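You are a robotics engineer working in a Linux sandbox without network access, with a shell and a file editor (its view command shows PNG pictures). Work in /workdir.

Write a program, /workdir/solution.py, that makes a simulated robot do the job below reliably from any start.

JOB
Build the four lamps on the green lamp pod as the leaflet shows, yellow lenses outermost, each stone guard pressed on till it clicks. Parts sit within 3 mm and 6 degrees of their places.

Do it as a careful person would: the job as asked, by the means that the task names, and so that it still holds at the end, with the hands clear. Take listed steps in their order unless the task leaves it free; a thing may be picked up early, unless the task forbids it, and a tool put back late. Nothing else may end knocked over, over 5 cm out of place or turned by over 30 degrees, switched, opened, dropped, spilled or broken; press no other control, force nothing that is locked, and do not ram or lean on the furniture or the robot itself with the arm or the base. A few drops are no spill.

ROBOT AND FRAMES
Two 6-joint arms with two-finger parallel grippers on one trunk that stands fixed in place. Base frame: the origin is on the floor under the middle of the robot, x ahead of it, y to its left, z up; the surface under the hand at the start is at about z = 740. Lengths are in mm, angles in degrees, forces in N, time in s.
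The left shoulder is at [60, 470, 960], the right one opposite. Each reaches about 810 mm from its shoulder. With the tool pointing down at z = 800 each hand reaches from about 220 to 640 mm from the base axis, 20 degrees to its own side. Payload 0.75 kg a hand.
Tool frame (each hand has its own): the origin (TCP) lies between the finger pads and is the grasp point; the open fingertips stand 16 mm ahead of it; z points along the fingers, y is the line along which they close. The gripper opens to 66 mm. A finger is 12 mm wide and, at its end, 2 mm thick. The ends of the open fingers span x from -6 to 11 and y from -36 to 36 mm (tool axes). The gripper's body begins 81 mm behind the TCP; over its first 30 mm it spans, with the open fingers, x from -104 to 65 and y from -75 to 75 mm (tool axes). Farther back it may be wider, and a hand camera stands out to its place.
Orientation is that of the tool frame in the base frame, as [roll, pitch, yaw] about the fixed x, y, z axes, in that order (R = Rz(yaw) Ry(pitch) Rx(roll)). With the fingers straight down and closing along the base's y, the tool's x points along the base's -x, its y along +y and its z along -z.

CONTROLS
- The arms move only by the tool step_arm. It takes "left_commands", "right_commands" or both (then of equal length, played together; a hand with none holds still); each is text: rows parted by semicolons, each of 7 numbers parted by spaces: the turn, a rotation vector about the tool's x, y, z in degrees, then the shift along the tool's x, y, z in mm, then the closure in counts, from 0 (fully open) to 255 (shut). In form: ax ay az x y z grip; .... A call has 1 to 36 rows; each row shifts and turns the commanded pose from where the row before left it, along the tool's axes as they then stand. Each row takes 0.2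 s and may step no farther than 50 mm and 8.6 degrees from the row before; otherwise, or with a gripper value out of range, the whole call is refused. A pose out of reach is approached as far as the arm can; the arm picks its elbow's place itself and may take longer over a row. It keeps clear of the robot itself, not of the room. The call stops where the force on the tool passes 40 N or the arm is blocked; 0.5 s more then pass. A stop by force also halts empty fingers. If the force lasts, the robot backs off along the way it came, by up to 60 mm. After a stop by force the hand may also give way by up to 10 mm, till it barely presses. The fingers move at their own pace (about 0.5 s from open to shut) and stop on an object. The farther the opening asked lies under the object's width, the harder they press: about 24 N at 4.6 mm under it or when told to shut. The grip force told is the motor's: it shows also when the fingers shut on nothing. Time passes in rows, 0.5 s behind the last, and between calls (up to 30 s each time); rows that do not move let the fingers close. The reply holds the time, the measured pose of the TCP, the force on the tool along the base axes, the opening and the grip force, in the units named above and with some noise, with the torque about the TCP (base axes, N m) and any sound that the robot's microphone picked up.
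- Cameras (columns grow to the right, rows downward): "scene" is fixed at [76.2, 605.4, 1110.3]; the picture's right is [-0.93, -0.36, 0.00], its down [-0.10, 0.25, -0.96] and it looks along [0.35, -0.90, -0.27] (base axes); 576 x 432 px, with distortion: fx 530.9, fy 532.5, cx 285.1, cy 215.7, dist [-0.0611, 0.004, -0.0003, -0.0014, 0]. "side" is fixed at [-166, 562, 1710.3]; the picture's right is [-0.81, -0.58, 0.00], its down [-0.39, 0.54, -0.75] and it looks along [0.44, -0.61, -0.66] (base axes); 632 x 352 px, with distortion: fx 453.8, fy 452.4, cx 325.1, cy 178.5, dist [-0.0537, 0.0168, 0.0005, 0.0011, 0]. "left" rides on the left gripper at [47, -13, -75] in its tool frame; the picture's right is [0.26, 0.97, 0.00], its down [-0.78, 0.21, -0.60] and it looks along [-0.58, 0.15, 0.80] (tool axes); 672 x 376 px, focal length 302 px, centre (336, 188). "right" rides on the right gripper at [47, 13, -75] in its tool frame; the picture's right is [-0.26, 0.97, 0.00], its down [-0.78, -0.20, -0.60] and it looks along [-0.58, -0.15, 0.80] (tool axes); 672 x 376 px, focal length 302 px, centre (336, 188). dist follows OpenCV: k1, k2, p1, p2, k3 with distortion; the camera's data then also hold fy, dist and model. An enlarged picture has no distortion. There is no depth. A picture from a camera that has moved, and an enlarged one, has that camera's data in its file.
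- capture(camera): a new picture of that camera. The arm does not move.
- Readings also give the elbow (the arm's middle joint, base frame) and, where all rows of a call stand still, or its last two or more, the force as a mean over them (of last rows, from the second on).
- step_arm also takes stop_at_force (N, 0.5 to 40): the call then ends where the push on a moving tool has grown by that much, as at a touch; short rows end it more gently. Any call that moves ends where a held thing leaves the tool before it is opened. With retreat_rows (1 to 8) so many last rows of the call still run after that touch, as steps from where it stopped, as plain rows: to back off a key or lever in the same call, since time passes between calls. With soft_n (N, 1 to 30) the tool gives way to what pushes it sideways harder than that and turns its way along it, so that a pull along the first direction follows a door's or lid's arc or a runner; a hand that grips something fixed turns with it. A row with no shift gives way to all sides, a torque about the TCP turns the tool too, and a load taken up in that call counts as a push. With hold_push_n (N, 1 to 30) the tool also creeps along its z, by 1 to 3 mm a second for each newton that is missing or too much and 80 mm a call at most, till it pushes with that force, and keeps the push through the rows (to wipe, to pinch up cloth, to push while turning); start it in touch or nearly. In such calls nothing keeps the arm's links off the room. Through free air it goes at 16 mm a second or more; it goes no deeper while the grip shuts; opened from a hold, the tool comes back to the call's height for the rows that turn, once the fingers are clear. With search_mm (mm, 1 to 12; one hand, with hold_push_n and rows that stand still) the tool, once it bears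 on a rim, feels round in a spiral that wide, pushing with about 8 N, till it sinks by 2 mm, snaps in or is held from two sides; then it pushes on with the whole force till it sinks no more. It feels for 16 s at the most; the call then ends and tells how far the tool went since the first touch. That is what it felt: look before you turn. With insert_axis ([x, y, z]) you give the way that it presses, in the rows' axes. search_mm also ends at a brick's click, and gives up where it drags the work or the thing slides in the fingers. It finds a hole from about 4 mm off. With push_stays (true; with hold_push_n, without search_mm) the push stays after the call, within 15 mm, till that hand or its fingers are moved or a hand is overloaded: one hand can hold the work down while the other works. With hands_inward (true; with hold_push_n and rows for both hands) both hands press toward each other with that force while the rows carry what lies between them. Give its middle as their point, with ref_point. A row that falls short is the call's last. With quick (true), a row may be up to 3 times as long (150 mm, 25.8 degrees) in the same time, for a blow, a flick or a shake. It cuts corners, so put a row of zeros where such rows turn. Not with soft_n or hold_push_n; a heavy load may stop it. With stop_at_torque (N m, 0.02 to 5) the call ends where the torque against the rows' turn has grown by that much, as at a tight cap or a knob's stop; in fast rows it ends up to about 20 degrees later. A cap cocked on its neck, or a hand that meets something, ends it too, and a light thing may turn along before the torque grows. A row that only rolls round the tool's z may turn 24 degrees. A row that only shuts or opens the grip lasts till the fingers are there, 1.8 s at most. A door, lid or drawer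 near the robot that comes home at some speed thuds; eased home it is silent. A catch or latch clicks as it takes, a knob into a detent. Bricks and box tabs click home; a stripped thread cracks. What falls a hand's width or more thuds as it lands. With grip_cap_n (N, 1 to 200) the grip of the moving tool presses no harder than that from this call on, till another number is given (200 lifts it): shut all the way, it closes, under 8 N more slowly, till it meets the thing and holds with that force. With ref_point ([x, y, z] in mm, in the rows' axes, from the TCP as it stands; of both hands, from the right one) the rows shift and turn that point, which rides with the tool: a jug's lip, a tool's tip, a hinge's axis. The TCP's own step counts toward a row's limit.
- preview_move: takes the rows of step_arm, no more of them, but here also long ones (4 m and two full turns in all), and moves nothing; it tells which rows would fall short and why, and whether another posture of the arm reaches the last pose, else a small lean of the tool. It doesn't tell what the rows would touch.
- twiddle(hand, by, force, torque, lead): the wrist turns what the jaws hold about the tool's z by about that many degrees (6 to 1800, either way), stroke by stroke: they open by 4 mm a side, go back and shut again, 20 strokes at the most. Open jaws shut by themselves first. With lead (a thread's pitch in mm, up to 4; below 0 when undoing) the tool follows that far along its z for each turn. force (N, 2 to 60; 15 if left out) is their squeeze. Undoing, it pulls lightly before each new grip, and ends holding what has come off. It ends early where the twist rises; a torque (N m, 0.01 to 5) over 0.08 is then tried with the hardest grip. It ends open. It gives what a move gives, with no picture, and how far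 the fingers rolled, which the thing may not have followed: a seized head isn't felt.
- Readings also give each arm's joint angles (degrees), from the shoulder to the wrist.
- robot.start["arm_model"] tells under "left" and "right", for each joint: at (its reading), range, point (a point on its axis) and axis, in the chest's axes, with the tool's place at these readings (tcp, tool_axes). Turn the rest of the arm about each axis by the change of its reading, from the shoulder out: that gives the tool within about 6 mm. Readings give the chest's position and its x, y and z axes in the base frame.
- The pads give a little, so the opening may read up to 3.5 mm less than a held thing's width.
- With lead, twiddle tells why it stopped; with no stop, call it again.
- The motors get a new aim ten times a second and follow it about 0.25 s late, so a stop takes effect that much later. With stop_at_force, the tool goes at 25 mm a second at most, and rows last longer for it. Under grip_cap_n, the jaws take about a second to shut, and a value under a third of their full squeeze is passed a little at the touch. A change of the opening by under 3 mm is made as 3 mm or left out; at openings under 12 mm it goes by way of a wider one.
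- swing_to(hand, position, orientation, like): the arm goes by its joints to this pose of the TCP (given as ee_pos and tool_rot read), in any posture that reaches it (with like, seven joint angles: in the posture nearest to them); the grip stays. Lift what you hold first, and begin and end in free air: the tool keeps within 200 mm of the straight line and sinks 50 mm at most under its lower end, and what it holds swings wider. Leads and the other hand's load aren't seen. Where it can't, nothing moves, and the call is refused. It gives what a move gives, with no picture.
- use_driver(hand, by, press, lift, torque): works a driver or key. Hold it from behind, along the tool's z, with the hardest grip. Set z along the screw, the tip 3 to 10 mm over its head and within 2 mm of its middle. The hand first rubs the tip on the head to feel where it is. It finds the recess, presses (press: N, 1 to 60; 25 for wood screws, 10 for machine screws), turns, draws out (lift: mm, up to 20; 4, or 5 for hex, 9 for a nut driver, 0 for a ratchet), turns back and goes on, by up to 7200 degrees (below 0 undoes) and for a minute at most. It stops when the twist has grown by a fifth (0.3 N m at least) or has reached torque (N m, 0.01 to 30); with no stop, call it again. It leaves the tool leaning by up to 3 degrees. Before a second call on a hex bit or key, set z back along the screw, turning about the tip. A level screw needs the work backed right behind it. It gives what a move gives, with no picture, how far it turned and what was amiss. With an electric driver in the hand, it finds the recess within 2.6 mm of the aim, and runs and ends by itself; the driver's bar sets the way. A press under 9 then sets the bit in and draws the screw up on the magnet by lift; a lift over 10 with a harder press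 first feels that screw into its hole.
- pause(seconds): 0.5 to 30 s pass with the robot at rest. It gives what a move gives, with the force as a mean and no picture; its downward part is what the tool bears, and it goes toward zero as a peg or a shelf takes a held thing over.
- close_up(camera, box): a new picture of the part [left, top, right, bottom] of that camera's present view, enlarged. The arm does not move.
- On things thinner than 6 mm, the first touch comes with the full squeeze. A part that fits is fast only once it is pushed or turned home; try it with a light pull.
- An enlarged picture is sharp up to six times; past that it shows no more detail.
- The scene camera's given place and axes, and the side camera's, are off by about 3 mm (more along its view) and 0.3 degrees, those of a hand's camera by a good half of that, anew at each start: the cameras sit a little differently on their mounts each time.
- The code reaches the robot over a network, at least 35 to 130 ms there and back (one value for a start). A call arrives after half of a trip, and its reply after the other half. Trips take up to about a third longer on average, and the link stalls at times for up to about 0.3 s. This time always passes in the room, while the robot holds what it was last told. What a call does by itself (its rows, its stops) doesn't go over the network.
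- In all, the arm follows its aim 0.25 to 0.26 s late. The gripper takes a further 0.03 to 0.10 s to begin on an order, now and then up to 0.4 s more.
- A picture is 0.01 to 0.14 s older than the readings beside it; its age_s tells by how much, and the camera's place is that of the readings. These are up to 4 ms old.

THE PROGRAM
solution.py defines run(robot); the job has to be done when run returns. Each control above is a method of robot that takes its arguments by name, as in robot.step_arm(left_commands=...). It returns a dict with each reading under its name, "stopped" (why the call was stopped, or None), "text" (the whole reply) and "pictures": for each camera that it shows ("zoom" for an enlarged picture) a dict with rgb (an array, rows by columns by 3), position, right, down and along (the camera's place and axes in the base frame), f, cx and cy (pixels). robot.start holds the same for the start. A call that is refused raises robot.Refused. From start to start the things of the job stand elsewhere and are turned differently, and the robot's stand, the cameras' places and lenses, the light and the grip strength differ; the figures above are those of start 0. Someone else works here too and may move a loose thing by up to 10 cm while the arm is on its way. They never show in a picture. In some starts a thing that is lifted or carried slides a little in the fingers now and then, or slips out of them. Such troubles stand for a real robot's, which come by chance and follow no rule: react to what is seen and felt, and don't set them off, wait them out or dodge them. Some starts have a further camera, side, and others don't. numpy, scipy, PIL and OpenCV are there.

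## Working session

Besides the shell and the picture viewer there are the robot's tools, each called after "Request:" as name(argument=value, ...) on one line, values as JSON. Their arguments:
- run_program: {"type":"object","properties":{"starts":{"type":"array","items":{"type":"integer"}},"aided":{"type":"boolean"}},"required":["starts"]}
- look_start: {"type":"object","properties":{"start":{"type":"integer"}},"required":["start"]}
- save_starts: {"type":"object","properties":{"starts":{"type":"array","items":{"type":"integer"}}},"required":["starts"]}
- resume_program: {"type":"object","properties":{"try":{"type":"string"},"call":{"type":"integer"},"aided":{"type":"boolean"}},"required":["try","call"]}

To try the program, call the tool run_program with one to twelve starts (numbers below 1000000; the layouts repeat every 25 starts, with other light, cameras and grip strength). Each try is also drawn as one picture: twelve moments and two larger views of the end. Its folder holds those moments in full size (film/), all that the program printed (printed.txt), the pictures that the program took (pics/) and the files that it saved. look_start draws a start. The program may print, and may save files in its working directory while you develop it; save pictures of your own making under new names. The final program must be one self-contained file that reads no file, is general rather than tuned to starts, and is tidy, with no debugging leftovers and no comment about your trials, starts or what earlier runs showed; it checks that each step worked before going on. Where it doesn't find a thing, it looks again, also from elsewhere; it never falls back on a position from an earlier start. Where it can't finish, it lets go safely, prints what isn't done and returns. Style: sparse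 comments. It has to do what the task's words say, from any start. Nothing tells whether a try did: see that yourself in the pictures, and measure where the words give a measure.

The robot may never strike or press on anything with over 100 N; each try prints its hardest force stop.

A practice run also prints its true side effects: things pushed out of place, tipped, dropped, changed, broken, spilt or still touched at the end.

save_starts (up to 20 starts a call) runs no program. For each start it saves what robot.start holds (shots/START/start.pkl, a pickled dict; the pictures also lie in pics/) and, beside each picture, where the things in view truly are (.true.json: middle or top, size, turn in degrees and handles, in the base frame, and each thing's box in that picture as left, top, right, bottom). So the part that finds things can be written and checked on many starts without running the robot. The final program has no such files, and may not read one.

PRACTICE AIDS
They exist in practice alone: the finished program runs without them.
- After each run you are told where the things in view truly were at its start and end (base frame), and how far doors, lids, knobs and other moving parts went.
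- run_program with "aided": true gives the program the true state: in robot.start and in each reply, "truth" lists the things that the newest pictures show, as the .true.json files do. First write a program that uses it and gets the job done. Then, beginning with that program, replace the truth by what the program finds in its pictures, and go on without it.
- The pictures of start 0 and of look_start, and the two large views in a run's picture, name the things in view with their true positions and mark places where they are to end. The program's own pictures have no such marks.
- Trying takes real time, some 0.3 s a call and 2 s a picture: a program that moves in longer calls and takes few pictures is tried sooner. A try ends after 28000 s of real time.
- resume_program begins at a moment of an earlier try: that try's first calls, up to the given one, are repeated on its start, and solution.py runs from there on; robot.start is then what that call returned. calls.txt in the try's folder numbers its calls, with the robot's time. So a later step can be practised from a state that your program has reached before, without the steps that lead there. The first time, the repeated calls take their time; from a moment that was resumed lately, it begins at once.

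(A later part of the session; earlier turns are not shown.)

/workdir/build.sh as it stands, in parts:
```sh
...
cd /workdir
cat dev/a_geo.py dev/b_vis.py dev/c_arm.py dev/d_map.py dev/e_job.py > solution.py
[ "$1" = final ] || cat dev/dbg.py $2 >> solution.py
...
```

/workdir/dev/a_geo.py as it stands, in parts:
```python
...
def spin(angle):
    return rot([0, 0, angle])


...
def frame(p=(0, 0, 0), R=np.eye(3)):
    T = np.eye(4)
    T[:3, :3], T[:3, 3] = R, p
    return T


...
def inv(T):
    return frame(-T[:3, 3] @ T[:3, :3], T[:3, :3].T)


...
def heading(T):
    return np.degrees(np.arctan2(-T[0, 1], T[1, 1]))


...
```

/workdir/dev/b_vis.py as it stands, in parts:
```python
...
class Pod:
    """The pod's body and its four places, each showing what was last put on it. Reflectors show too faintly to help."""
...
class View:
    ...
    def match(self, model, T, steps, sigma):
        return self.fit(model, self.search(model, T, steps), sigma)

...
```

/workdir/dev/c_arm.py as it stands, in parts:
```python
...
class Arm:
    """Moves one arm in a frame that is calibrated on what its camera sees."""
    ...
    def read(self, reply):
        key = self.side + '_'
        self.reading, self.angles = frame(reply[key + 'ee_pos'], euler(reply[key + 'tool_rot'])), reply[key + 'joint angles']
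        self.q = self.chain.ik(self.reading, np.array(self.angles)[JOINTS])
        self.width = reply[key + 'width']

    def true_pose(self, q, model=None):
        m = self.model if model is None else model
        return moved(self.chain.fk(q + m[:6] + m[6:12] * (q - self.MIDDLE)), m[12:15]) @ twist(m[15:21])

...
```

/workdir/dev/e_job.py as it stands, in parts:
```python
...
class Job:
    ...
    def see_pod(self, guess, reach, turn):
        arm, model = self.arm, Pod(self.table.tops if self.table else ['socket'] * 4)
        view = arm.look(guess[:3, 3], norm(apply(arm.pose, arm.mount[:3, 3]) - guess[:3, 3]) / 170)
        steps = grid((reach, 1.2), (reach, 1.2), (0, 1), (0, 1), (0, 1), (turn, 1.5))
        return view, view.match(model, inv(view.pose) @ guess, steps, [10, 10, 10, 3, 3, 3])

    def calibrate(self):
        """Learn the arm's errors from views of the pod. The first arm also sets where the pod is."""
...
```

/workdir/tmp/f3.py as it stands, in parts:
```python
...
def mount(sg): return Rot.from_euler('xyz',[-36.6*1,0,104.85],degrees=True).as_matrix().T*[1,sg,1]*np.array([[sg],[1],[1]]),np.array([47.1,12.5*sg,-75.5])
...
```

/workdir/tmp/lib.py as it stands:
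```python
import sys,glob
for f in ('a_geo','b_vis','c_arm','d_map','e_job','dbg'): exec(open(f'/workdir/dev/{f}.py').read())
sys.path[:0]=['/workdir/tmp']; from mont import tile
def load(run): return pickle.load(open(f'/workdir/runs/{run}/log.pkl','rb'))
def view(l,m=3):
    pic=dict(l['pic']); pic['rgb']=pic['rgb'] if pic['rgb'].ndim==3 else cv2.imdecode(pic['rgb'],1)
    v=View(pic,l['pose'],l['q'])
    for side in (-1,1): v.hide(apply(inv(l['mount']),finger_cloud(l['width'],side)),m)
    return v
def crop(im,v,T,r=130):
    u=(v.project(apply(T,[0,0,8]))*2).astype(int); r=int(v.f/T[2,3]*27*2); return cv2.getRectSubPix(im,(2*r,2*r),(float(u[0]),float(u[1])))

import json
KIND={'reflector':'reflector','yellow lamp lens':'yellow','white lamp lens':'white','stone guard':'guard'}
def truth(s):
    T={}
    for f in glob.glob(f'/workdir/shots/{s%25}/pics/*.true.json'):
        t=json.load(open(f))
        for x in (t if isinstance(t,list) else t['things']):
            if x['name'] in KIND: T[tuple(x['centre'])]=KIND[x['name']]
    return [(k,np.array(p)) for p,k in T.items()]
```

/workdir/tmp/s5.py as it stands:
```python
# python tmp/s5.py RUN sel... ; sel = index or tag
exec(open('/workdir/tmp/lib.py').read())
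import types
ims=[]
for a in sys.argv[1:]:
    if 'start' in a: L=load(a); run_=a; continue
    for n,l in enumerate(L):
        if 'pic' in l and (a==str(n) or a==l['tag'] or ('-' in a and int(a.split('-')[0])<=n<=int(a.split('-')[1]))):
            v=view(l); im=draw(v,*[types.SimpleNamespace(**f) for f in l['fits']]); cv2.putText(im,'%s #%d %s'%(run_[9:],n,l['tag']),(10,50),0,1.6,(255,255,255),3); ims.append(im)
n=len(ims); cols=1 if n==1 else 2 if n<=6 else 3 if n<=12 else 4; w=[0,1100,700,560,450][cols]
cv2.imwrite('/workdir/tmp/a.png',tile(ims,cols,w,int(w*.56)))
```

```bash
cd /workdir && cp -r dev old/dev_031 && head -16 runs/031_start45/log.txt | cut -c1-200; python tmp/sum.py 031 | grep -v "no place to look" | cut -c1-170 | grep -v "^    reflector 3\|^     :" | head -40; python tmp/s5.py 031_start45 0-11
```

```text
   #0 spot_pod [ 299.5 -201.6 1048.2] tilt 171.8 cov 1.00 1.00
   #2 see_pod [ 569.5 -148.7  759.9] tilt 3.4 cov 0.97 1.00
   #3 see_pod [ 564.4 -103.9  760.7] tilt 2.6 cov 0.75 0.86
   #4 see_pod [ 572.2 -127.2  758.8] tilt 3.6 cov 0.68 0.92
   #5 see_pod [582.6 -83.7 759.8] tilt 1.9 cov 0.70 0.89
   #6 see_pod [572.7 -84.2 757. ] tilt 2.7 cov 0.74 0.87
   #7 see_pod [570.7 -67.1 761.8] tilt 1.5 cov 0.67 0.95
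   #8 see_pod [554.9 -27.4 755.1] tilt 0.4 cov 0.64 1.00
 calibrated right [ 0.7  6.1 -9.3  3.5 -0.3  0.3] 7 [577.6 -53.7 760.    0.    0.    8.9]
 survey g(594,-244) y(500,-210) g(504,-296) g(399,-306) w(377,-165) r(340,-79) r(518,144) r(424,163) r(477,-7) g(396,69) g(590,-217) w(478,-110) y(416,-45) y(492,-187)
PUT reflector 3 call 35 pod [577.6 -53.7   8.9] t 46
   #17 aim_at socket [553.1  15.8 760. ] tilt 0.0 cov 0.00 0.77
   #18 aim_at socket [573.9  14.5 760. ] tilt 0.0 cov 0.06 1.00
UPSET lamp 4 does not look as it should call 39
   #19 see_pod [575.9 -54.9 758.9] tilt 1.1 cov 0.71 0.88
 survey g(517,-335) y(484,-175) g(594,-234) r(515,145) r(474,-5) y(415,-43) g(402,-308) g(396,71) w(379,-166) r(342,-80)
== 031_start40 12 puts, last PUT guard 0 snaps 4 pod moved [8, 11, 0] END call 356 t 664 relays 0 
== 031_start42 12 puts, last PUT guard 0 snaps 4 pod moved [3, 14, 1] END call 351 t 654 relays 0 
== 031_start44 13 puts, last PUT guard 0 snaps 4 pod moved [3, 9, 0] END call 416 t 765 relays 1 left
    yellow 0 : UPSET the yellow lens does not sit right call 245
== 031_start45 5 puts, last PUT reflector 3 snaps 0 pod moved [-2, -2, 0] END call 784 t 1374 relays 0 
   PRINTED ['Not done: the stone guard on lamp 1 from the right.', 'Not done: the last look over the finished pod.', '']
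== 031_start46 12 puts, last PUT guard 0 snaps 4 pod moved [10, 18, 1] END call 397 t 739 relays 1 left
    reflector 2 : again #22 place [ 513.  -148.4  760. ] tilt 0.4 cov 0.94 0.34
== 031_start47 14 puts, last PUT guard 0 snaps 4 pod moved [2, 7, -1] END call 438 t 814 relays 1 left
    guard 3 : UPSET the hand did not reach its place call 278
    guard 0 : UPSET the stone guard is not where it was call 383
== 031_start48 13 puts, last PUT guard 0 snaps 4 pod moved [5, 7, 1] END call 423 t 742 relays 1 left
    reflector 2 : UPSET the grip on the reflector missed call 61
== 031_start49 12 puts, last PUT guard 0 snaps 4 pod moved [0, 12, -1] END call 360 t 692 relays 0 
    reflector 2 : again #21 place [ 510.8 -158.   759.8] tilt 0.1 cov 0.93 0.34
```

View /workdir/tmp/a.png

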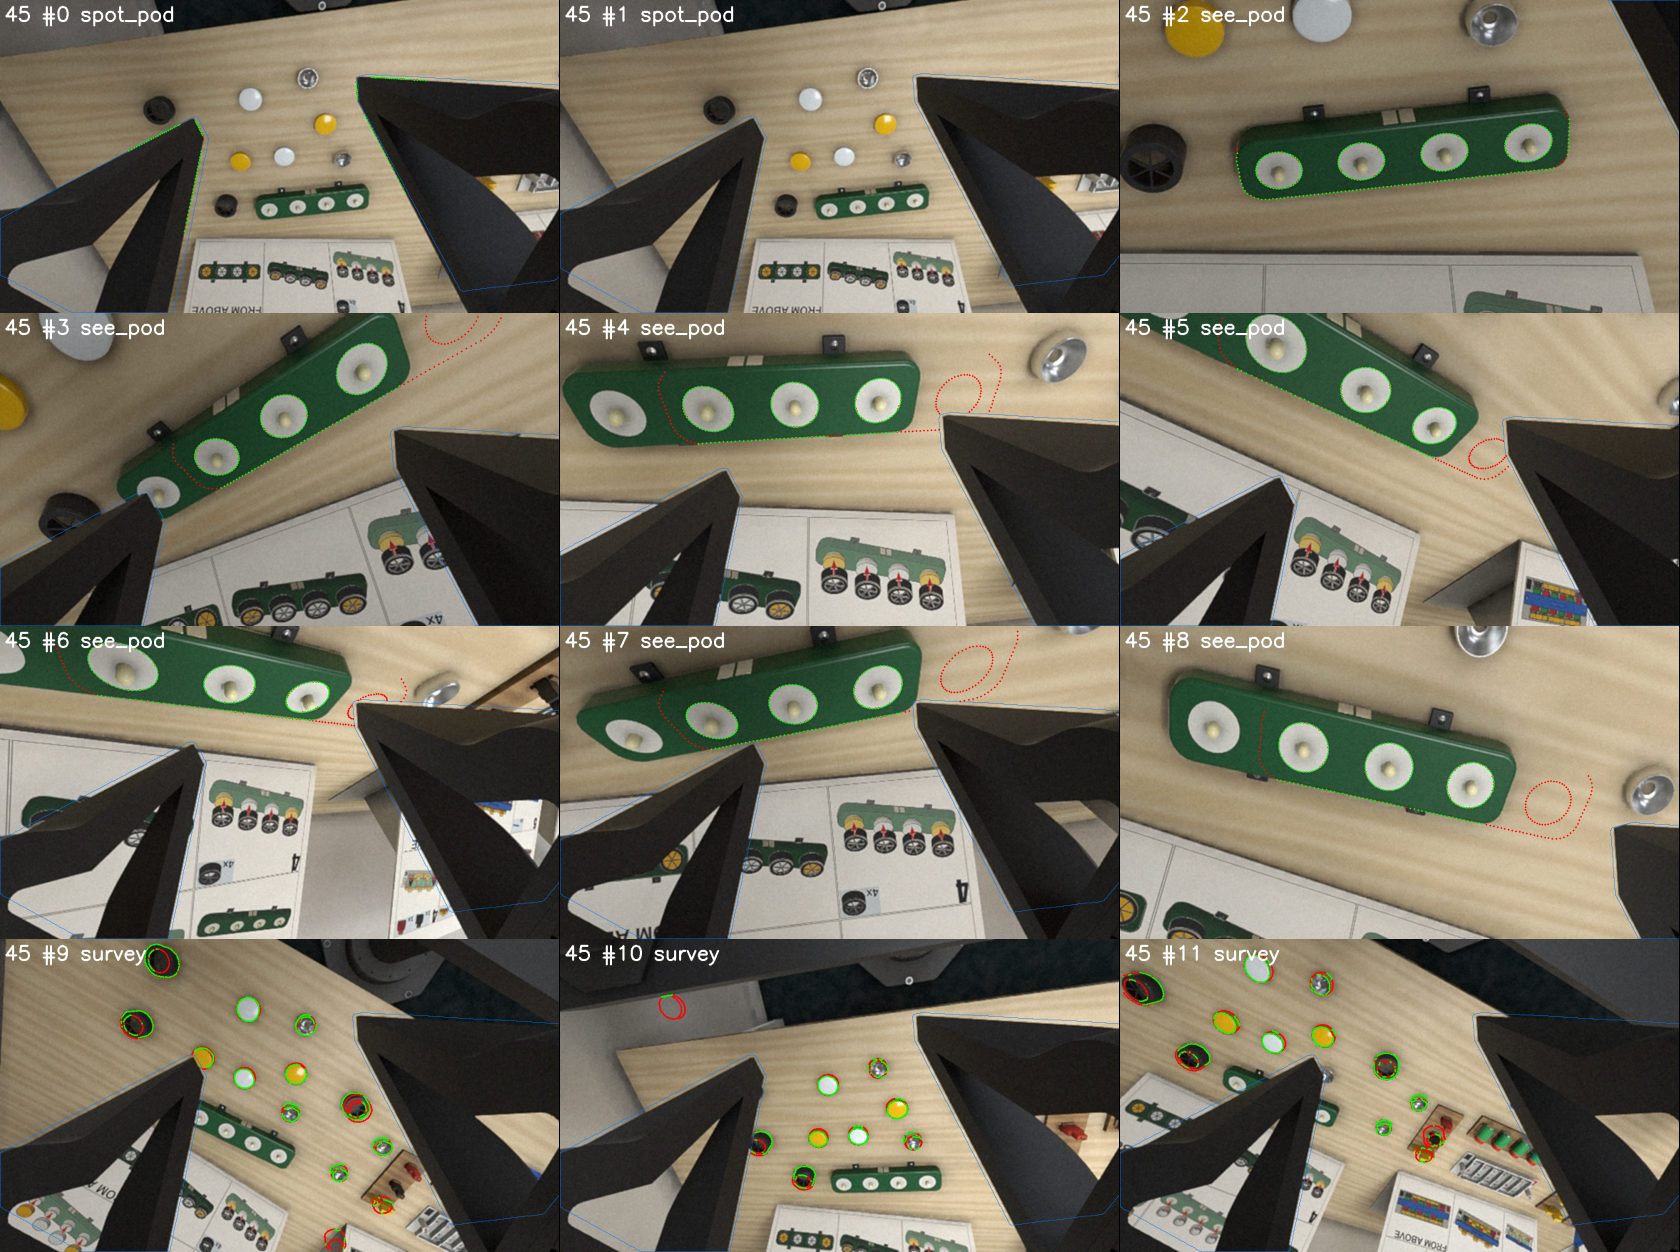

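```bash
cd /workdir && python - <<'E'
def rep(a,b):
    global s
    assert s.count(a)==1,(s.count(a),a); s=s.replace(a,b)
p='dev/e_job.py'; s=open(p).read()
rep('''        return view, view.match(model, inv(view.pose) @ guess, steps, [10, 10, 10, 3, 3, 3])
''','''        # A pose that is off by one lamp also fits fairly well.
        fits = {off: view.match(model, inv(view.pose) @ guess @ frame([0, off, 0]), steps, [10, 10, 10, 3, 3, 3]) for off in (0, -54, -27, 27, 54)}
        return view, fits[max(fits, key=lambda off: fits[off].cover * min(fits[off].seen + .4, 1) - abs(off) / 1500)]
''')
open(p,'w').write(s)
E
cat > tmp/c1.py <<'E'
exec(open('/workdir/tmp/lib.py').read())
import types
for d in sorted(glob.glob('/workdir/runs/02[459]_start*/log.pkl')+glob.glob('/workdir/runs/03*_start*/log.pkl')):
    run=d.split('/')[-2]; L=load(run); s=int(run.split('start')[1])
    A=Arm(types.SimpleNamespace(start=pickle.load(open(f'/workdir/shots/{s%25}/start.pkl','rb'))),'right')
    ls=[l for l in L[:9] if l['tag']=='see_pod']; A.mount=ls[0]['mount']; pod=None; out=[]; raw0=None
    for l in ls[:4]:
        v=view(l); local=inv(l['pose'])@l['fits'][0]['world']
        if s==45 and pod is not None: local=local@frame([0,-54,0])
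        fit=v.fit(Pod(['socket']*4),local,[10,10,10,3,3,3]); w=A.true_pose(l['q'])@A.mount@fit.local; raw=A.true_pose(l['q'],np.zeros(21))@A.mount@fit.local
        if pod is None: pod=frame([*w[:2,3],760],spin(heading(w))); raw0=raw
        else: out.append(str((w-pod)[:3,3].round().astype(int))+('raw'+str((raw-raw0)[:3,3].round().astype(int)) if not out else ''))
        pod=A.calibrate(v,fit,pod,True)
    print(run[1:3]+run[9:],*out)
E
python tmp/c1.py
```

```text
240 [ 3 -5  1]raw[-6  1 -3] [0 0 1] [0 0 0]
241 [ 3 -3  1]raw[ 2 -5  0] [1 1 0] [0 0 1]
2411 [ 1 -6  1]raw[ 0 -8 -2] [1 1 0] [-1  0  0]
2412 [0 8 0]raw[-3  9 -1] [ 0 -1  0] [1 0 0]
2416 [2 0 0]raw[ 3 -4  0] [1 0 1] [0 0 0]
2418 [2 7 0]raw[-6 19 -1] [1 0 0] [-1  0 -1]
243 [0 6 1]raw[-7 11 -4] [1 0 1] [0 0 0]
247 [1 4 1]raw[-6 12 -2] [1 0 1] [0 1 0]
251 [ 3 -3  1]raw[ 2 -5  0] [1 1 0] [ 0 -1  1]
2510 [  7 -15   1]raw[ 5 -5  6] [0 0 0] [0 0 0]
2513 [ 1 -5  1]raw[ 4 -3  6] [1 0 0] [0 0 0]
2514 [  8 -15   2]raw[  1 -12  -1] [ 1 -1  0] [0 0 0]
2516 [2 0 0]raw[ 3 -4  0] [1 0 1] [0 0 0]
255 [ 3 -7  1]raw[ 0 -4  1] [0 0 0] [0 0 0]
257 [1 4 1]raw[-6 11 -1] [1 0 1] [0 1 0]
259 [ 3 -5  2]raw[10 -9  4] [-1  0  0] [0 0 0]
2910 [  7 -14   1]raw[ 5 -4  6] [0 0 1] [-1  0  0]
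2913 [ 1 -5  1]raw[ 4 -4  6] [1 1 0] [0 0 0]
301 [ 3 -3  1]raw[ 2 -5  0] [1 1 1] [0 0 0]
3012 [0 8 1]raw[-3  9  0] [0 0 0] [0 0 0]
302 [2 3 0]raw[-11  17   0] [1 1 2] [ 0 -1  1]
304 [ 3 -7  1]raw[ 2 -4  2] [0 0 0] [0 0 0]
3140 [1 2 2]raw[ 8 -3  4] [0 0 0] [0 0 0]
3142 [1 3 1]raw[ 1 -1 -1] [0 0 0] [0 0 0]
3144 [ 2 -2  1]raw[-6  2 -4] [0 0 1] [0 0 0]
3145 [ 10 -27   3]raw[  6 -20   6] [0 0 1] [0 0 1]
3146 [ 2 -6  1]raw[-3  4  2] [1 1 0] [0 0 0]
3147 [1 1 1]raw[ 7 -5  2] [-1  0  1] [0 0 0]
3148 [1 0 0]raw[-3  6  0] [ 1 -1  1] [0 0 0]
3149 [ 3 -5  1]raw[ 0 -5  0] [0 1 0] [0 0 0]
```

```bash
cd /workdir && ls dev && wc -l dev/*.py && cat build.sh && cat dev/a_geo.py dev/b_vis.py
```

```text
a_geo.py
arm1.py
b_vis.py
base0.py
c_arm.py
d_map.py
dbg.py
e0.py
e1.py
e2.py
e3.py
e4.py
e5.py
e6.py
e7.py
e8.py
e9.py
e_job.py
inject.py
kin.py
x1.py
x2.py
x3.py
x4.py
   115 dev/a_geo.py
    53 dev/arm1.py
   370 dev/b_vis.py
    33 dev/base0.py
   251 dev/c_arm.py
   102 dev/d_map.py
    92 dev/dbg.py
    84 dev/e0.py
   100 dev/e1.py
    36 dev/e2.py
    70 dev/e3.py
    12 dev/e4.py
    14 dev/e5.py
    98 dev/e6.py
   117 dev/e7.py
   116 dev/e8.py
    45 dev/e9.py
   660 dev/e_job.py
    39 dev/inject.py
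    24 dev/kin.py
    34 dev/x1.py
    37 dev/x2.py
     2 dev/x3.py
    24 dev/x4.py
  2528 total
#!/bin/sh
cd /workdir
cat dev/a_geo.py dev/b_vis.py dev/c_arm.py dev/d_map.py dev/e_job.py > solution.py
[ "$1" = final ] || cat dev/dbg.py $2 >> solution.py
python -c "import ast;ast.parse(open('/workdir/solution.py').read())" && wc -l solution.py
from contextlib import suppress

import cv2
import numpy as np
from scipy.ndimage import binary_opening, distance_transform_edt, map_coordinates
from scipy.optimize import least_squares
from scipy.spatial.transform import Rotation

UP = np.array([0., 0., 1.])
TABLE = 740.
POD_TOP = TABLE + 20
POD_LENGTH = 218.
SOCKETS = np.array([-81., -27., 27., 81.])
JOINTS = [0, 1, 3, 4, 5, 6]
norm = np.linalg.norm


def rot(v):
    return cv2.Rodrigues(np.radians(np.asarray(v, float)))[0]


def rotvec(R):
    return Rotation.from_matrix(R).as_rotvec(degrees=True)


def spin(angle):
    return rot([0, 0, angle])


def euler(angles):
    return Rotation.from_euler('xyz', angles, degrees=True).as_matrix()


def frame(p=(0, 0, 0), R=np.eye(3)):
    T = np.eye(4)
    T[:3, :3], T[:3, 3] = R, p
    return T


def twist(d):
    return frame(d[:3], rot(d[3:]))


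def untwist(T):
    return np.r_[T[:3, 3], rotvec(T[:3, :3])]


def inv(T):
    return frame(-T[:3, 3] @ T[:3, :3], T[:3, :3].T)


def apply(T, X):
    return np.asarray(X) @ T[:3, :3].T + T[:3, 3]


def moved(T, d):
    return frame(T[:3, 3] + d, T[:3, :3])


def attitude(azimuth, lean):
    """Fingers down, their tips leaning out toward the azimuth."""
    return spin(azimuth) @ rot([0, 180 - lean, 0])


def heading(T):
    return np.degrees(np.arctan2(-T[0, 1], T[1, 1]))


def leaning(T):
    return np.degrees(np.arcsin(-T[2, 0]))


def tilt(T):
    return np.degrees(np.arccos(np.clip(T[2, 2], -1, 1)))


def ring(r, h, n=48):
    a = np.linspace(0, 2 * np.pi, n, endpoint=False)
    return np.c_[r * np.cos(a), r * np.sin(a), np.full(n, float(h))]


class Chain:
    def __init__(self, model, chest):
        self.at = np.array(model['at'])[JOINTS]
        self.range = np.array(model['range'])[JOINTS]
        self.points = np.array(model['point'])[JOINTS] + chest
        axes = np.array(model['axis'])[JOINTS]
        self.axes = axes / norm(axes, axis=1)[:, None]
        self.tool = frame(np.array(model['tcp']) + chest, Rotation.from_matrix(np.array(model['tool_axes']).T).as_matrix())

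    def links(self, q):
        T, axes, points = np.eye(4), [], []
        for a, p, d in zip(self.axes, self.points, q - self.at):
            axes.append(T[:3, :3] @ a)
            points.append(apply(T, p))
            R = rot(a * d)
            T = T @ frame(p - R @ p, R)
        return T @ self.tool, np.array(axes), np.array(points)

    def fk(self, q):
        return self.links(q)[0]

    def ik(self, goal, q):
        q = np.array(q, float)
        for _ in range(40):
            T, axes, points = self.links(q)
            jac = np.vstack([np.radians(np.cross(axes, T[:3, 3] - points)).T, axes.T])
            error = np.r_[goal[:3, 3] - T[:3, 3], rotvec(goal[:3, :3] @ T[:3, :3].T)]
            step = np.linalg.solve(jac.T @ jac + 1e-4 * np.eye(6), jac.T @ error)
            size = abs(step).max()
            q += step * min(1, 20 / max(size, 1e-9))
            if size < 1e-3:
                break
        return q


# Colour weights whose sum falls across an edge from inside to outside; ANY takes either sense.
GAMMA = 2.2
ANY = (0, 0, 0)
DARK = (-.4, -.4, -.4)
RED = (1, 0, 0)
BLUE = (0, 0, 1)
AMBER = (.6, .2, -1)
BLACK = (.35, -1, -.1)
GREEN = (-1, .9, 0)


def silhouette(cloud, T, n):
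    """Points and directions along the outline of a convex body at pose T."""
    cam = apply(T, cloud)
    flat = (cam[:, :2] / cam[:, 2:] * 1000).astype(np.float32)
    hull = cv2.convexHull(flat, returnPoints=False).ravel()
    hull = np.r_[hull, hull[0]]
    length = np.r_[0, np.cumsum(norm(np.diff(flat[hull], axis=0), axis=1))]
    at = np.linspace(0, length[-1], n, endpoint=False)
    X = np.column_stack([np.interp(at, length, cloud[hull, i]) for i in range(3)])
    return X, np.roll(X, -1, 0) - np.roll(X, 1, 0)


class Shape:
    """A body of revolution: its convex profile, further circles that show as edges, and those that mark its two faces."""

    def __init__(self, profile, contrast, circles, marks, clear_up_to=99):
        self.contrast, self.circles, self.marks, self.clear_up_to = contrast, circles, marks, clear_up_to
        self.radius = max(r for r, h in profile)
        self.height = max(h for r, h in profile)
        self.middle = self.height / 2 * UP
        self.cloud = np.vstack([ring(r, h, 64) for r, h in profile])

    def outline(self, T):
        eye = inv(T)[:3, 3]
        X, along = silhouette(self.cloud, T, 72)
        clear = (X[:, 2] < self.clear_up_to) | (eye[2] < self.height)
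        parts = [(X[clear], along[clear], self.contrast)]
        for r, h, near_only, contrast in self.circles if eye[2] > 0 else [(self.radius, 0, True, ANY)]:
            X = ring(r, h)
            if near_only:
                X = X[X[:, :2] @ eye[:2] > r * r + .25 * r * norm(eye[:2])]
            parts.append((X, np.cross(X, UP) * np.sign(eye[2] - h), contrast))
        return parts

    def face(self, T):
        """The marks of the face that is turned to the camera, as far as its opening shows them."""
        eye = inv(T)[:3, 3]
        top, parts = eye[2] > self.middle[2], []
        for r, h in self.marks[int(top)]:
            X = ring(r, h)
            opening = X + (eye - X) * (self.height * top - h) / (eye[2] - h)
            X = X[norm(opening[:, :2], axis=1) < self.radius - 1.5]
            parts.append((X, np.cross(X, UP), ANY))
        return Flat(parts)


class Flat:
    """Fixed edges, each as points, directions and contrast."""

    radius, height = 5, 10

    def __init__(self, parts):
        self.parts = parts

    def outline(self, T):
        return self.parts


class Pod:
    """The pod's body and its four places, each showing what was last put on it. Reflectors show too faintly to help."""

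    CLOUD = np.vstack([X + np.sign(X) * [9.5, 92.5, 0] for X in
                       (ring(r, h, 64) @ spin(2.8) for r, h in ((15, -20), (15, -2.5), (14.25, -.75), (12.5, 0)))])

    def __init__(self, tops):
        self.tops = tops

    def outline(self, T):
        X, along = silhouette(self.CLOUD, T, 200)
        parts = [(X[X[:, 2] > -12], along[X[:, 2] > -12], GREEN)]
        for y, kind in zip(SOCKETS, self.tops):
            offset = np.array([0, y, SEAT[kind]])
            if kind != 'reflector':
                parts += [(X + offset, along, contrast) for X, along, contrast in SHAPES[kind].outline(T @ frame(offset))]
        return parts


def finger_edges(width, side):
    """The tip's corners and the directions of the two edges that run back from them."""
    y = side * width / 2
    return (np.array([8.35, y + side * 2.6, 15.7]), np.array([.207, side * .414, -1]),
            np.array([8.35, y, 15.7]), np.array([-1.3, y, 15.8]), np.array([-.356, side * .097, -1]))


def finger_outline(width):
    parts = []
    for side in (-1, 1):
        outer, along_outer, near, far, along_far = finger_edges(width, side)
        for start, span, n, sense in ((outer, along_outer * 30, 24, 1), (far, along_far * 45, 24, -1), (near, far - near, 8, -1)):
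            k = np.linspace(.15, .85, n)[:, None]
            parts.append((start + k * span, np.tile(span * sense * side, (n, 1)), DARK))
    return Flat(parts)


def finger_cloud(width, side, length=62):
    outer, along_outer, near, far, along_far = finger_edges(width, side)
    inner = np.array([.207, side * .097, -1])
    back = np.array([-.356, side * .414, -1])
    return np.array([outer, near, far, outer + length * along_outer, near + length * inner,
                     far + length * along_far, far + length * back])


LENS = [(17.45, 0)] + [(r, 12 - 3 * (r / 17.45) ** 2) for r in (17.45, 15, 12, 8, 2)]
SHAPES = {
    'socket': Flat([(ring(15, 0), np.cross(ring(15, 0), UP), RED)]),
    'reflector': Shape([(14.5, 0), (14.95, .5), (14.95, 12.3), (14.3, 13)], ANY, [(14.3, 13, False, BLUE), (13.8, 13, False, DARK)], ([(4, 0)], [(4, 2)]), 11.5),
    'yellow': Shape(LENS, AMBER, [(17.45, 9, True, ANY)], ([(15.2, .7), (15.2, 7.2)], [])),
    'white': Shape(LENS, ANY, [(17.45, 9, True, BLUE)], ([(15.2, .7), (15.2, 7.2)], [])),
    'guard': Shape([(20.4, 0), (20.85, .5), (20.85, 20.5), (20.4, 21)], BLACK, [(15, 21, False, ANY)], ([(18, 0), (15, 20)], [(15, 21)])),
}
# Heights of the parts' bases over the pod's top, and of the rims that the next part has to pass.
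SEAT = {'socket': 0, 'reflector': 0, 'yellow': 6.5, 'white': 6.5, 'guard': 0}
RIM = {'socket': 9, 'reflector': 13, 'yellow': 15.5, 'white': 15.5}


class Fit:
    def __init__(self, view, local, cover, seen, cov, edges):
        self.local, self.cover, self.seen, self.cov, self.edges = local, cover, seen, cov, edges
        self.world = view.pose @ local
        self.p = self.world[:3, 3]


class View:
    """One picture of a hand camera, with the camera's pose and what the fingers hide."""

    def __init__(self, picture, pose, q):
        self.pose, self.q = pose, q
        self.f = picture['f']
        self.centre = np.array([picture['cx'], picture['cy']]) - .5
        self.raw = picture['rgb']
        self.light = cv2.GaussianBlur((self.raw.astype(np.float32) / 255) ** GAMMA, (0, 0), .8)
        self.rgb = 255 * self.light ** (1 / GAMMA)
        self.size = np.array(self.raw.shape[1::-1])
        self.noise = 1.5 + 2 * np.median(norm(self.rgb[2:] - self.rgb[:-2], axis=2))
        self.hidden = np.zeros(self.raw.shape[:2], np.uint8)

    def hull(self, cloud):
        return cv2.convexHull(np.clip(self.project(cloud), -5000, 5000).astype(np.int32))

    def hide(self, cloud, margin):
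        hull = self.hull(cloud)
        cv2.fillConvexPoly(self.hidden, hull, 1)
        cv2.polylines(self.hidden, [hull], True, 1, 2 * margin)

    def project(self, cam):
        return cam[..., :2] / np.maximum(cam[..., 2:], 1) * self.f + self.centre

    def pixel(self, X):
        return self.project(apply(inv(self.pose), X))

    def ground(self, uv, z):
        uv = np.asarray(uv, float)
        rays = np.concatenate([(uv - self.centre) / self.f, np.ones_like(uv[..., :1])], -1) @ self.pose[:3, :3].T
        return self.pose[:3, 3] + rays * (z - self.pose[2, 3]) / np.minimum(rays[..., 2:], -.05)

    def visible(self, uv):
        inside = ((uv > 3) & (uv < self.size - 4)).all(-1)
        at = np.clip(uv, 0, self.size - 1).astype(int)
        return inside & (self.hidden[at[..., 1], at[..., 0]] == 0)

    def sample(self, uv, linear=False):
        uv = uv.astype(np.float32)
        return cv2.remap(self.light if linear else self.rgb, uv[..., 0], uv[..., 1], cv2.INTER_LINEAR, borderMode=cv2.BORDER_REPLICATE)

    def tones(self, uv=None):
        """Warmth, greenness and brightness, as logarithms."""
        rgb = self.rgb if uv is None else self.sample(uv[None])[0]
        return np.log(rgb + 4) @ np.array([[1, -1, 0], [0, 2, 1], [-1, -1, 0]], np.float32)

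    def sharpen(self, uv, normal):
        """Edge points moved to where the light, which blurs linearly, changes most."""
        s = np.arange(-2, 2.1, .5)
        for _ in range(2):
            line = uv[:, None] + s[:, None] * normal[:, None]
            drop = self.sample(line - .5 * normal[:, None], True) - self.sample(line + .5 * normal[:, None], True)
            drop = (drop * drop[:, 3:6].sum(1, keepdims=True)).sum(2)
            w = np.maximum(drop - .4 * drop.max(1, keepdims=True), 1e-12)
            uv = uv + normal * np.clip(w @ s / w.sum(1), -.6, .6)[:, None]
        return uv

    def strength(self, uv, normal, contrast, reach=1.):
        drop = self.sample(uv - reach * normal) - self.sample(uv + reach * normal)
        return np.where(contrast.any(-1), (drop * contrast).sum(-1), .7 * norm(drop, axis=-1))

    def outline(self, model, T):
        parts = model.outline(T)
        X = np.vstack([p[0] for p in parts])
        along = np.vstack([p[1] for p in parts])
        contrast = np.vstack([np.tile(p[2], (len(p[0]), 1)) for p in parts]).astype(np.float32)
        uv = self.project(apply(T, X))
        d = self.project(apply(T, X + .01 * along)) - uv
        return X, uv, np.c_[d[:, 1], -d[:, 0]] / (norm(d, axis=1)[:, None] + 1e-9), contrast

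    def support(self, model, T, steps, blur=2.):
        """How well edges bear out each of the poses T @ step."""
        X, _, normal, contrast = self.outline(model, T)
        scores = []
        for batch in np.array_split(T @ steps, 1 + len(steps) // 4000):
            uv = self.project(X @ batch[:, :3, :3].transpose(0, 2, 1) + batch[:, None, :3, 3])
            edge = np.maximum(self.strength(uv, normal, contrast, blur), 0)
            scores.append(np.where(self.visible(uv), edge / (edge + 1.5 * blur * self.noise), .3).mean(1))
        return np.concatenate(scores)

    def search(self, model, T, steps):
        return T @ steps[self.support(model, T, steps).argmax()]

    def fit(self, model, prior, sigma, start=None, ranges=(6, 4, 2.5, 2)):
        """Pull the model's outline onto the edges. Poses are in the camera's frame; sigma is in the body's."""
        T = prior if start is None else start
        weight = np.diag(np.asarray(sigma, float) ** -2)
        for reach in ranges:
            X, uv, normal, contrast = self.outline(model, T)
            shown = self.visible(uv)
            s = np.arange(-reach - 1.5, reach + 1.6, .5)
            line = uv[:, None] + s[:, None] * normal[:, None]
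            edge = self.strength(line, normal[:, None], contrast[:, None]) * self.visible(line)
            peak = (edge[:, 1:-1] >= edge[:, :-2]) & (edge[:, 1:-1] > edge[:, 2:]) & (edge[:, :-2] * edge[:, 2:] > 0)
            merit = np.sqrt(np.maximum(edge[:, 1:-1], 0)) * peak * np.exp(-.5 * (s[1:-1] / reach) ** 2)
            i, rows = merit.argmax(1) + 1, np.arange(len(X))
            b = edge[rows, i]
            found = shown & (merit.max(1) > 0) & (b > self.noise)
            target = self.sharpen(line[rows, i], normal)
            X, normal, target, trust = X[found], normal[found], target[found], (b / (b + 2 * self.noise))[found]

            def gaps(pose):
                return ((self.project(apply(pose, X)) - target) * normal).sum(1)

            for scale in (reach, reach / 2, reach / 4):
                gap = gaps(T)
                jac = np.column_stack([(gaps(T @ twist(d)) - gap) / .01 for d in .01 * np.eye(6)])
                w = trust / (1 + (gap / scale) ** 2) ** 2
                cov = np.linalg.inv(jac.T * w @ jac + weight)
                T = T @ twist(-cov @ (jac.T * w @ gap + weight @ untwist(inv(prior) @ T)))
        good = abs(gaps(T)) < 1
        return Fit(self, T, good.sum() / max(shown.sum(), 1), shown.mean(), cov, (uv[shown], target[good]))

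    def match(self, model, T, steps, sigma):
        return self.fit(model, self.search(model, T, steps), sigma)

    def marking(self, shape, T):
        """How clearly the marks of that face show which pose T turns to the camera."""
        face = shape.face(T)
        return self.support(face, T, grid((.3, .3), (.3, .3)), 1.).max() if sum(len(part[0]) for part in face.parts) > 10 else .36


def grid(*spans):
    """Poses over all combinations of (half range, step) along and about the axes."""
    axes = [np.arange(-round(r / s), round(r / s) + 1) * s for r, s in spans] + [[0]] * (6 - len(spans))
    d = np.stack(np.meshgrid(*axes), -1).reshape(-1, 6)
    steps = np.tile(np.eye(4), (len(d), 1, 1))
    steps[:, :3, :3] = Rotation.from_rotvec(d[:, 3:], degrees=True).as_matrix()
    steps[:, :3, 3] = d[:, :3]
    return steps


def find_pose(views, shape, p, floor):
    """The pose, any way up, of a part with its middle near p, or None if outline and marks do not bear one out."""

    def sunk(poses):
        X = shape.cloud[::8] @ np.swapaxes(poses[..., :3, :3], -1, -2) + poses[..., None, :3, 3]
        return np.maximum((floor(X) - X[..., 2]).max(-1) - 2.5, 0)

    def improve(T, steps, blur):
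        steps = frame(shape.middle) @ steps @ frame(-shape.middle)
        score = np.mean([view.support(shape, inv(view.pose) @ T, steps, blur * view.f / norm(view.pose[:3, 3] - p))
                         for view in views], 0) - .02 * sunk(T @ steps)
        return score.max(), T @ steps[score.argmax()]

    results = []
    for angle in range(0, 181, 18):
        turns = np.linspace(0, 360, max(1, round(18 * np.sin(np.radians(angle)))), endpoint=False)
        starts = [frame(p, spin(turn) @ rot([0, angle, 0])) @ frame(-shape.middle) for turn in turns]
        rough = max((improve(T, grid(*[(10, 2.5)] * 3), 1.6) for T in starts), key=lambda r: r[0])[1]
        for T in (rough, rough @ frame(2 * shape.middle, rot([180, 0, 0]))):
            for size in (2, 1):
                T = improve(T, grid(*[(1.4 * size, 1.4 * size)] * 3, *[(6 * size, 3 * size)] * 2), .7 * size)[1]
            for _ in range(2):
                fits = [view.match(shape, inv(view.pose) @ T, grid((3, .6), (3, .6), (3, 3)), [2, 2, 2, 2, 2, .01]) for view in views]
                T = T @ twist(np.mean([untwist(inv(T) @ fit.world) for fit in fits], 0))
            cover, marks = np.mean([(fit.cover, view.marking(shape, fit.local)) for view, fit in zip(views, fits)], 0)
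            cover -= .05 * sunk(T)
            results.append((cover + 2 * marks + .08 * (tilt(T) < 10), cover, T))
    merit, cover, T = max(results, key=lambda r: r[0])
    return T if cover > .5 and merit > 1.45 else None


def find_pod(view):
    """The rough pose of the nearest green bar of the pod's size that lies on wood, and that wood's colour."""
    r, g, b = view.rgb.transpose(2, 0, 1)
    green = ((g > 1.25 * r + 3) & (g > 1.05 * b)).astype(np.uint8)
    green = cv2.morphologyEx(green, cv2.MORPH_CLOSE, np.ones((3, 3)))
    found = []
    for contour in cv2.findContours(green, cv2.RETR_EXTERNAL, cv2.CHAIN_APPROX_NONE)[0]:
        centre, sides, turn = cv2.minAreaRect(view.ground(contour[:, 0], TABLE + 11)[:, :2].astype(np.float32))
        scale = max(sides) / POD_LENGTH
        if .85 < scale < 1.2 and 42 < min(sides) / scale < 90 and view.visible(contour[:, 0]).mean() > .96:
            turn = (turn + 90 * (sides[0] > sides[1]) + 90) % 180 - 90
            eye = view.pose[:3, 3]
            T = frame(eye + (np.r_[centre, TABLE + 11] - eye) / scale + 9 * UP, spin(turn))
            around = np.array([[x, y, -20] for x in (-60, -50, -40, 55) for y in range(-110, 111, 10)])
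            wood = np.median(view.tones(view.pixel(apply(T, around))), 0)[:2]
            if wood[0] > .15:
                found.append((T, wood))
    return min(found, key=lambda f: f[0][0, 3], default=(None, None))


class Sorting:
    """A view's pixels sorted by colour, as told against the table's."""

    def __init__(self, view, wood):
        self.view = view
        tone = view.tones()
        like = (abs(tone[..., :2] - wood) < [.13, .1]).all(2) & (view.hidden == 0) & (view.rgb[..., 1] > 50)
        warm, green, bright = (tone - (np.median(tone[like], 0) if like.any() else [*wood, 5])).transpose(2, 0, 1)
        self.bare = (abs(warm) < .14) & (abs(green) < .1) & (bright > -.65) & (bright < .4)
        self.amber = (warm > .45) & (green > 0)
        self.dark = (bright < -.45) & (warm < .2) & (green < .2) & ~self.bare
        self.pale = (bright > -.45) & (warm < -.1) & (green < .2)

    def share(self, mask, X):
        uv = self.view.pixel(X)
        at = uv[self.view.visible(uv)].round().astype(int)
        return mask[at[:, 1], at[:, 0]].mean() if len(at) else 0

    def kind_at(self, T):
        """What the colours say that a part at pose T is."""
        top = apply(T, np.vstack([ring(r, 11, 24) for r in (3, 6, 9, 12)]))
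        edge = apply(T, np.vstack([ring(r, 10, 24) for r in (11, 13)]))
        if max(self.share(self.amber, top), self.share(self.amber, edge)) > .6:
            return 'yellow'
        if self.share(self.dark, top) > .63:
            return 'guard'
        bright = self.view.tones(self.view.pixel(top))[:, 2]
        pale, mottled = self.share(self.pale, top), np.median(abs(bright - np.roll(bright, 3))) > .05
        return 'reflector' if mottled and pale > .3 else 'white' if pale > .8 else None

    def blobs(self):
        """Where on the table patches of about a part's size lie."""
        view, found = self.view, []
        for mask in (~self.bare, self.amber, self.dark, self.pale):
            mask = cv2.morphologyEx((mask & (view.hidden == 0)).astype(np.uint8), cv2.MORPH_CLOSE, np.ones((3, 3)))
            for contour in cv2.findContours(mask, cv2.RETR_LIST, cv2.CHAIN_APPROX_NONE)[0]:
                centre, sides, _ = cv2.minAreaRect(view.ground(contour[:, 0], TABLE + 9)[:, :2].astype(np.float32))
                if min(sides) > 20 and max(sides) < 80 and all(norm(centre - p[:2]) > 8 for p in found):
                    found.append(np.r_[centre, TABLE])
        return found

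    def identify(self, p):
        """The kind and place of the loose part near p, or None."""
        view, kind = self.view, self.kind_at(frame(p))
        if kind:
            shape = SHAPES[kind]
            start = view.search(shape, inv(view.pose) @ frame(p), grid((6, 1), (6, 1)))
            fit = view.fit(shape, start, [5, 5, 5, 1, 1, .01], ranges=(3, 2, 1.5))
            cover = fit.cover + .3 * (kind == 'reflector')
            free = max(self.share(self.bare, fit.p + ring(shape.radius + gap, 4)) for gap in (14, 22))
            if fit.seen > .75 and min(cover, free) > .55 and cover + free > 1.4:
                return kind, fit.p
```

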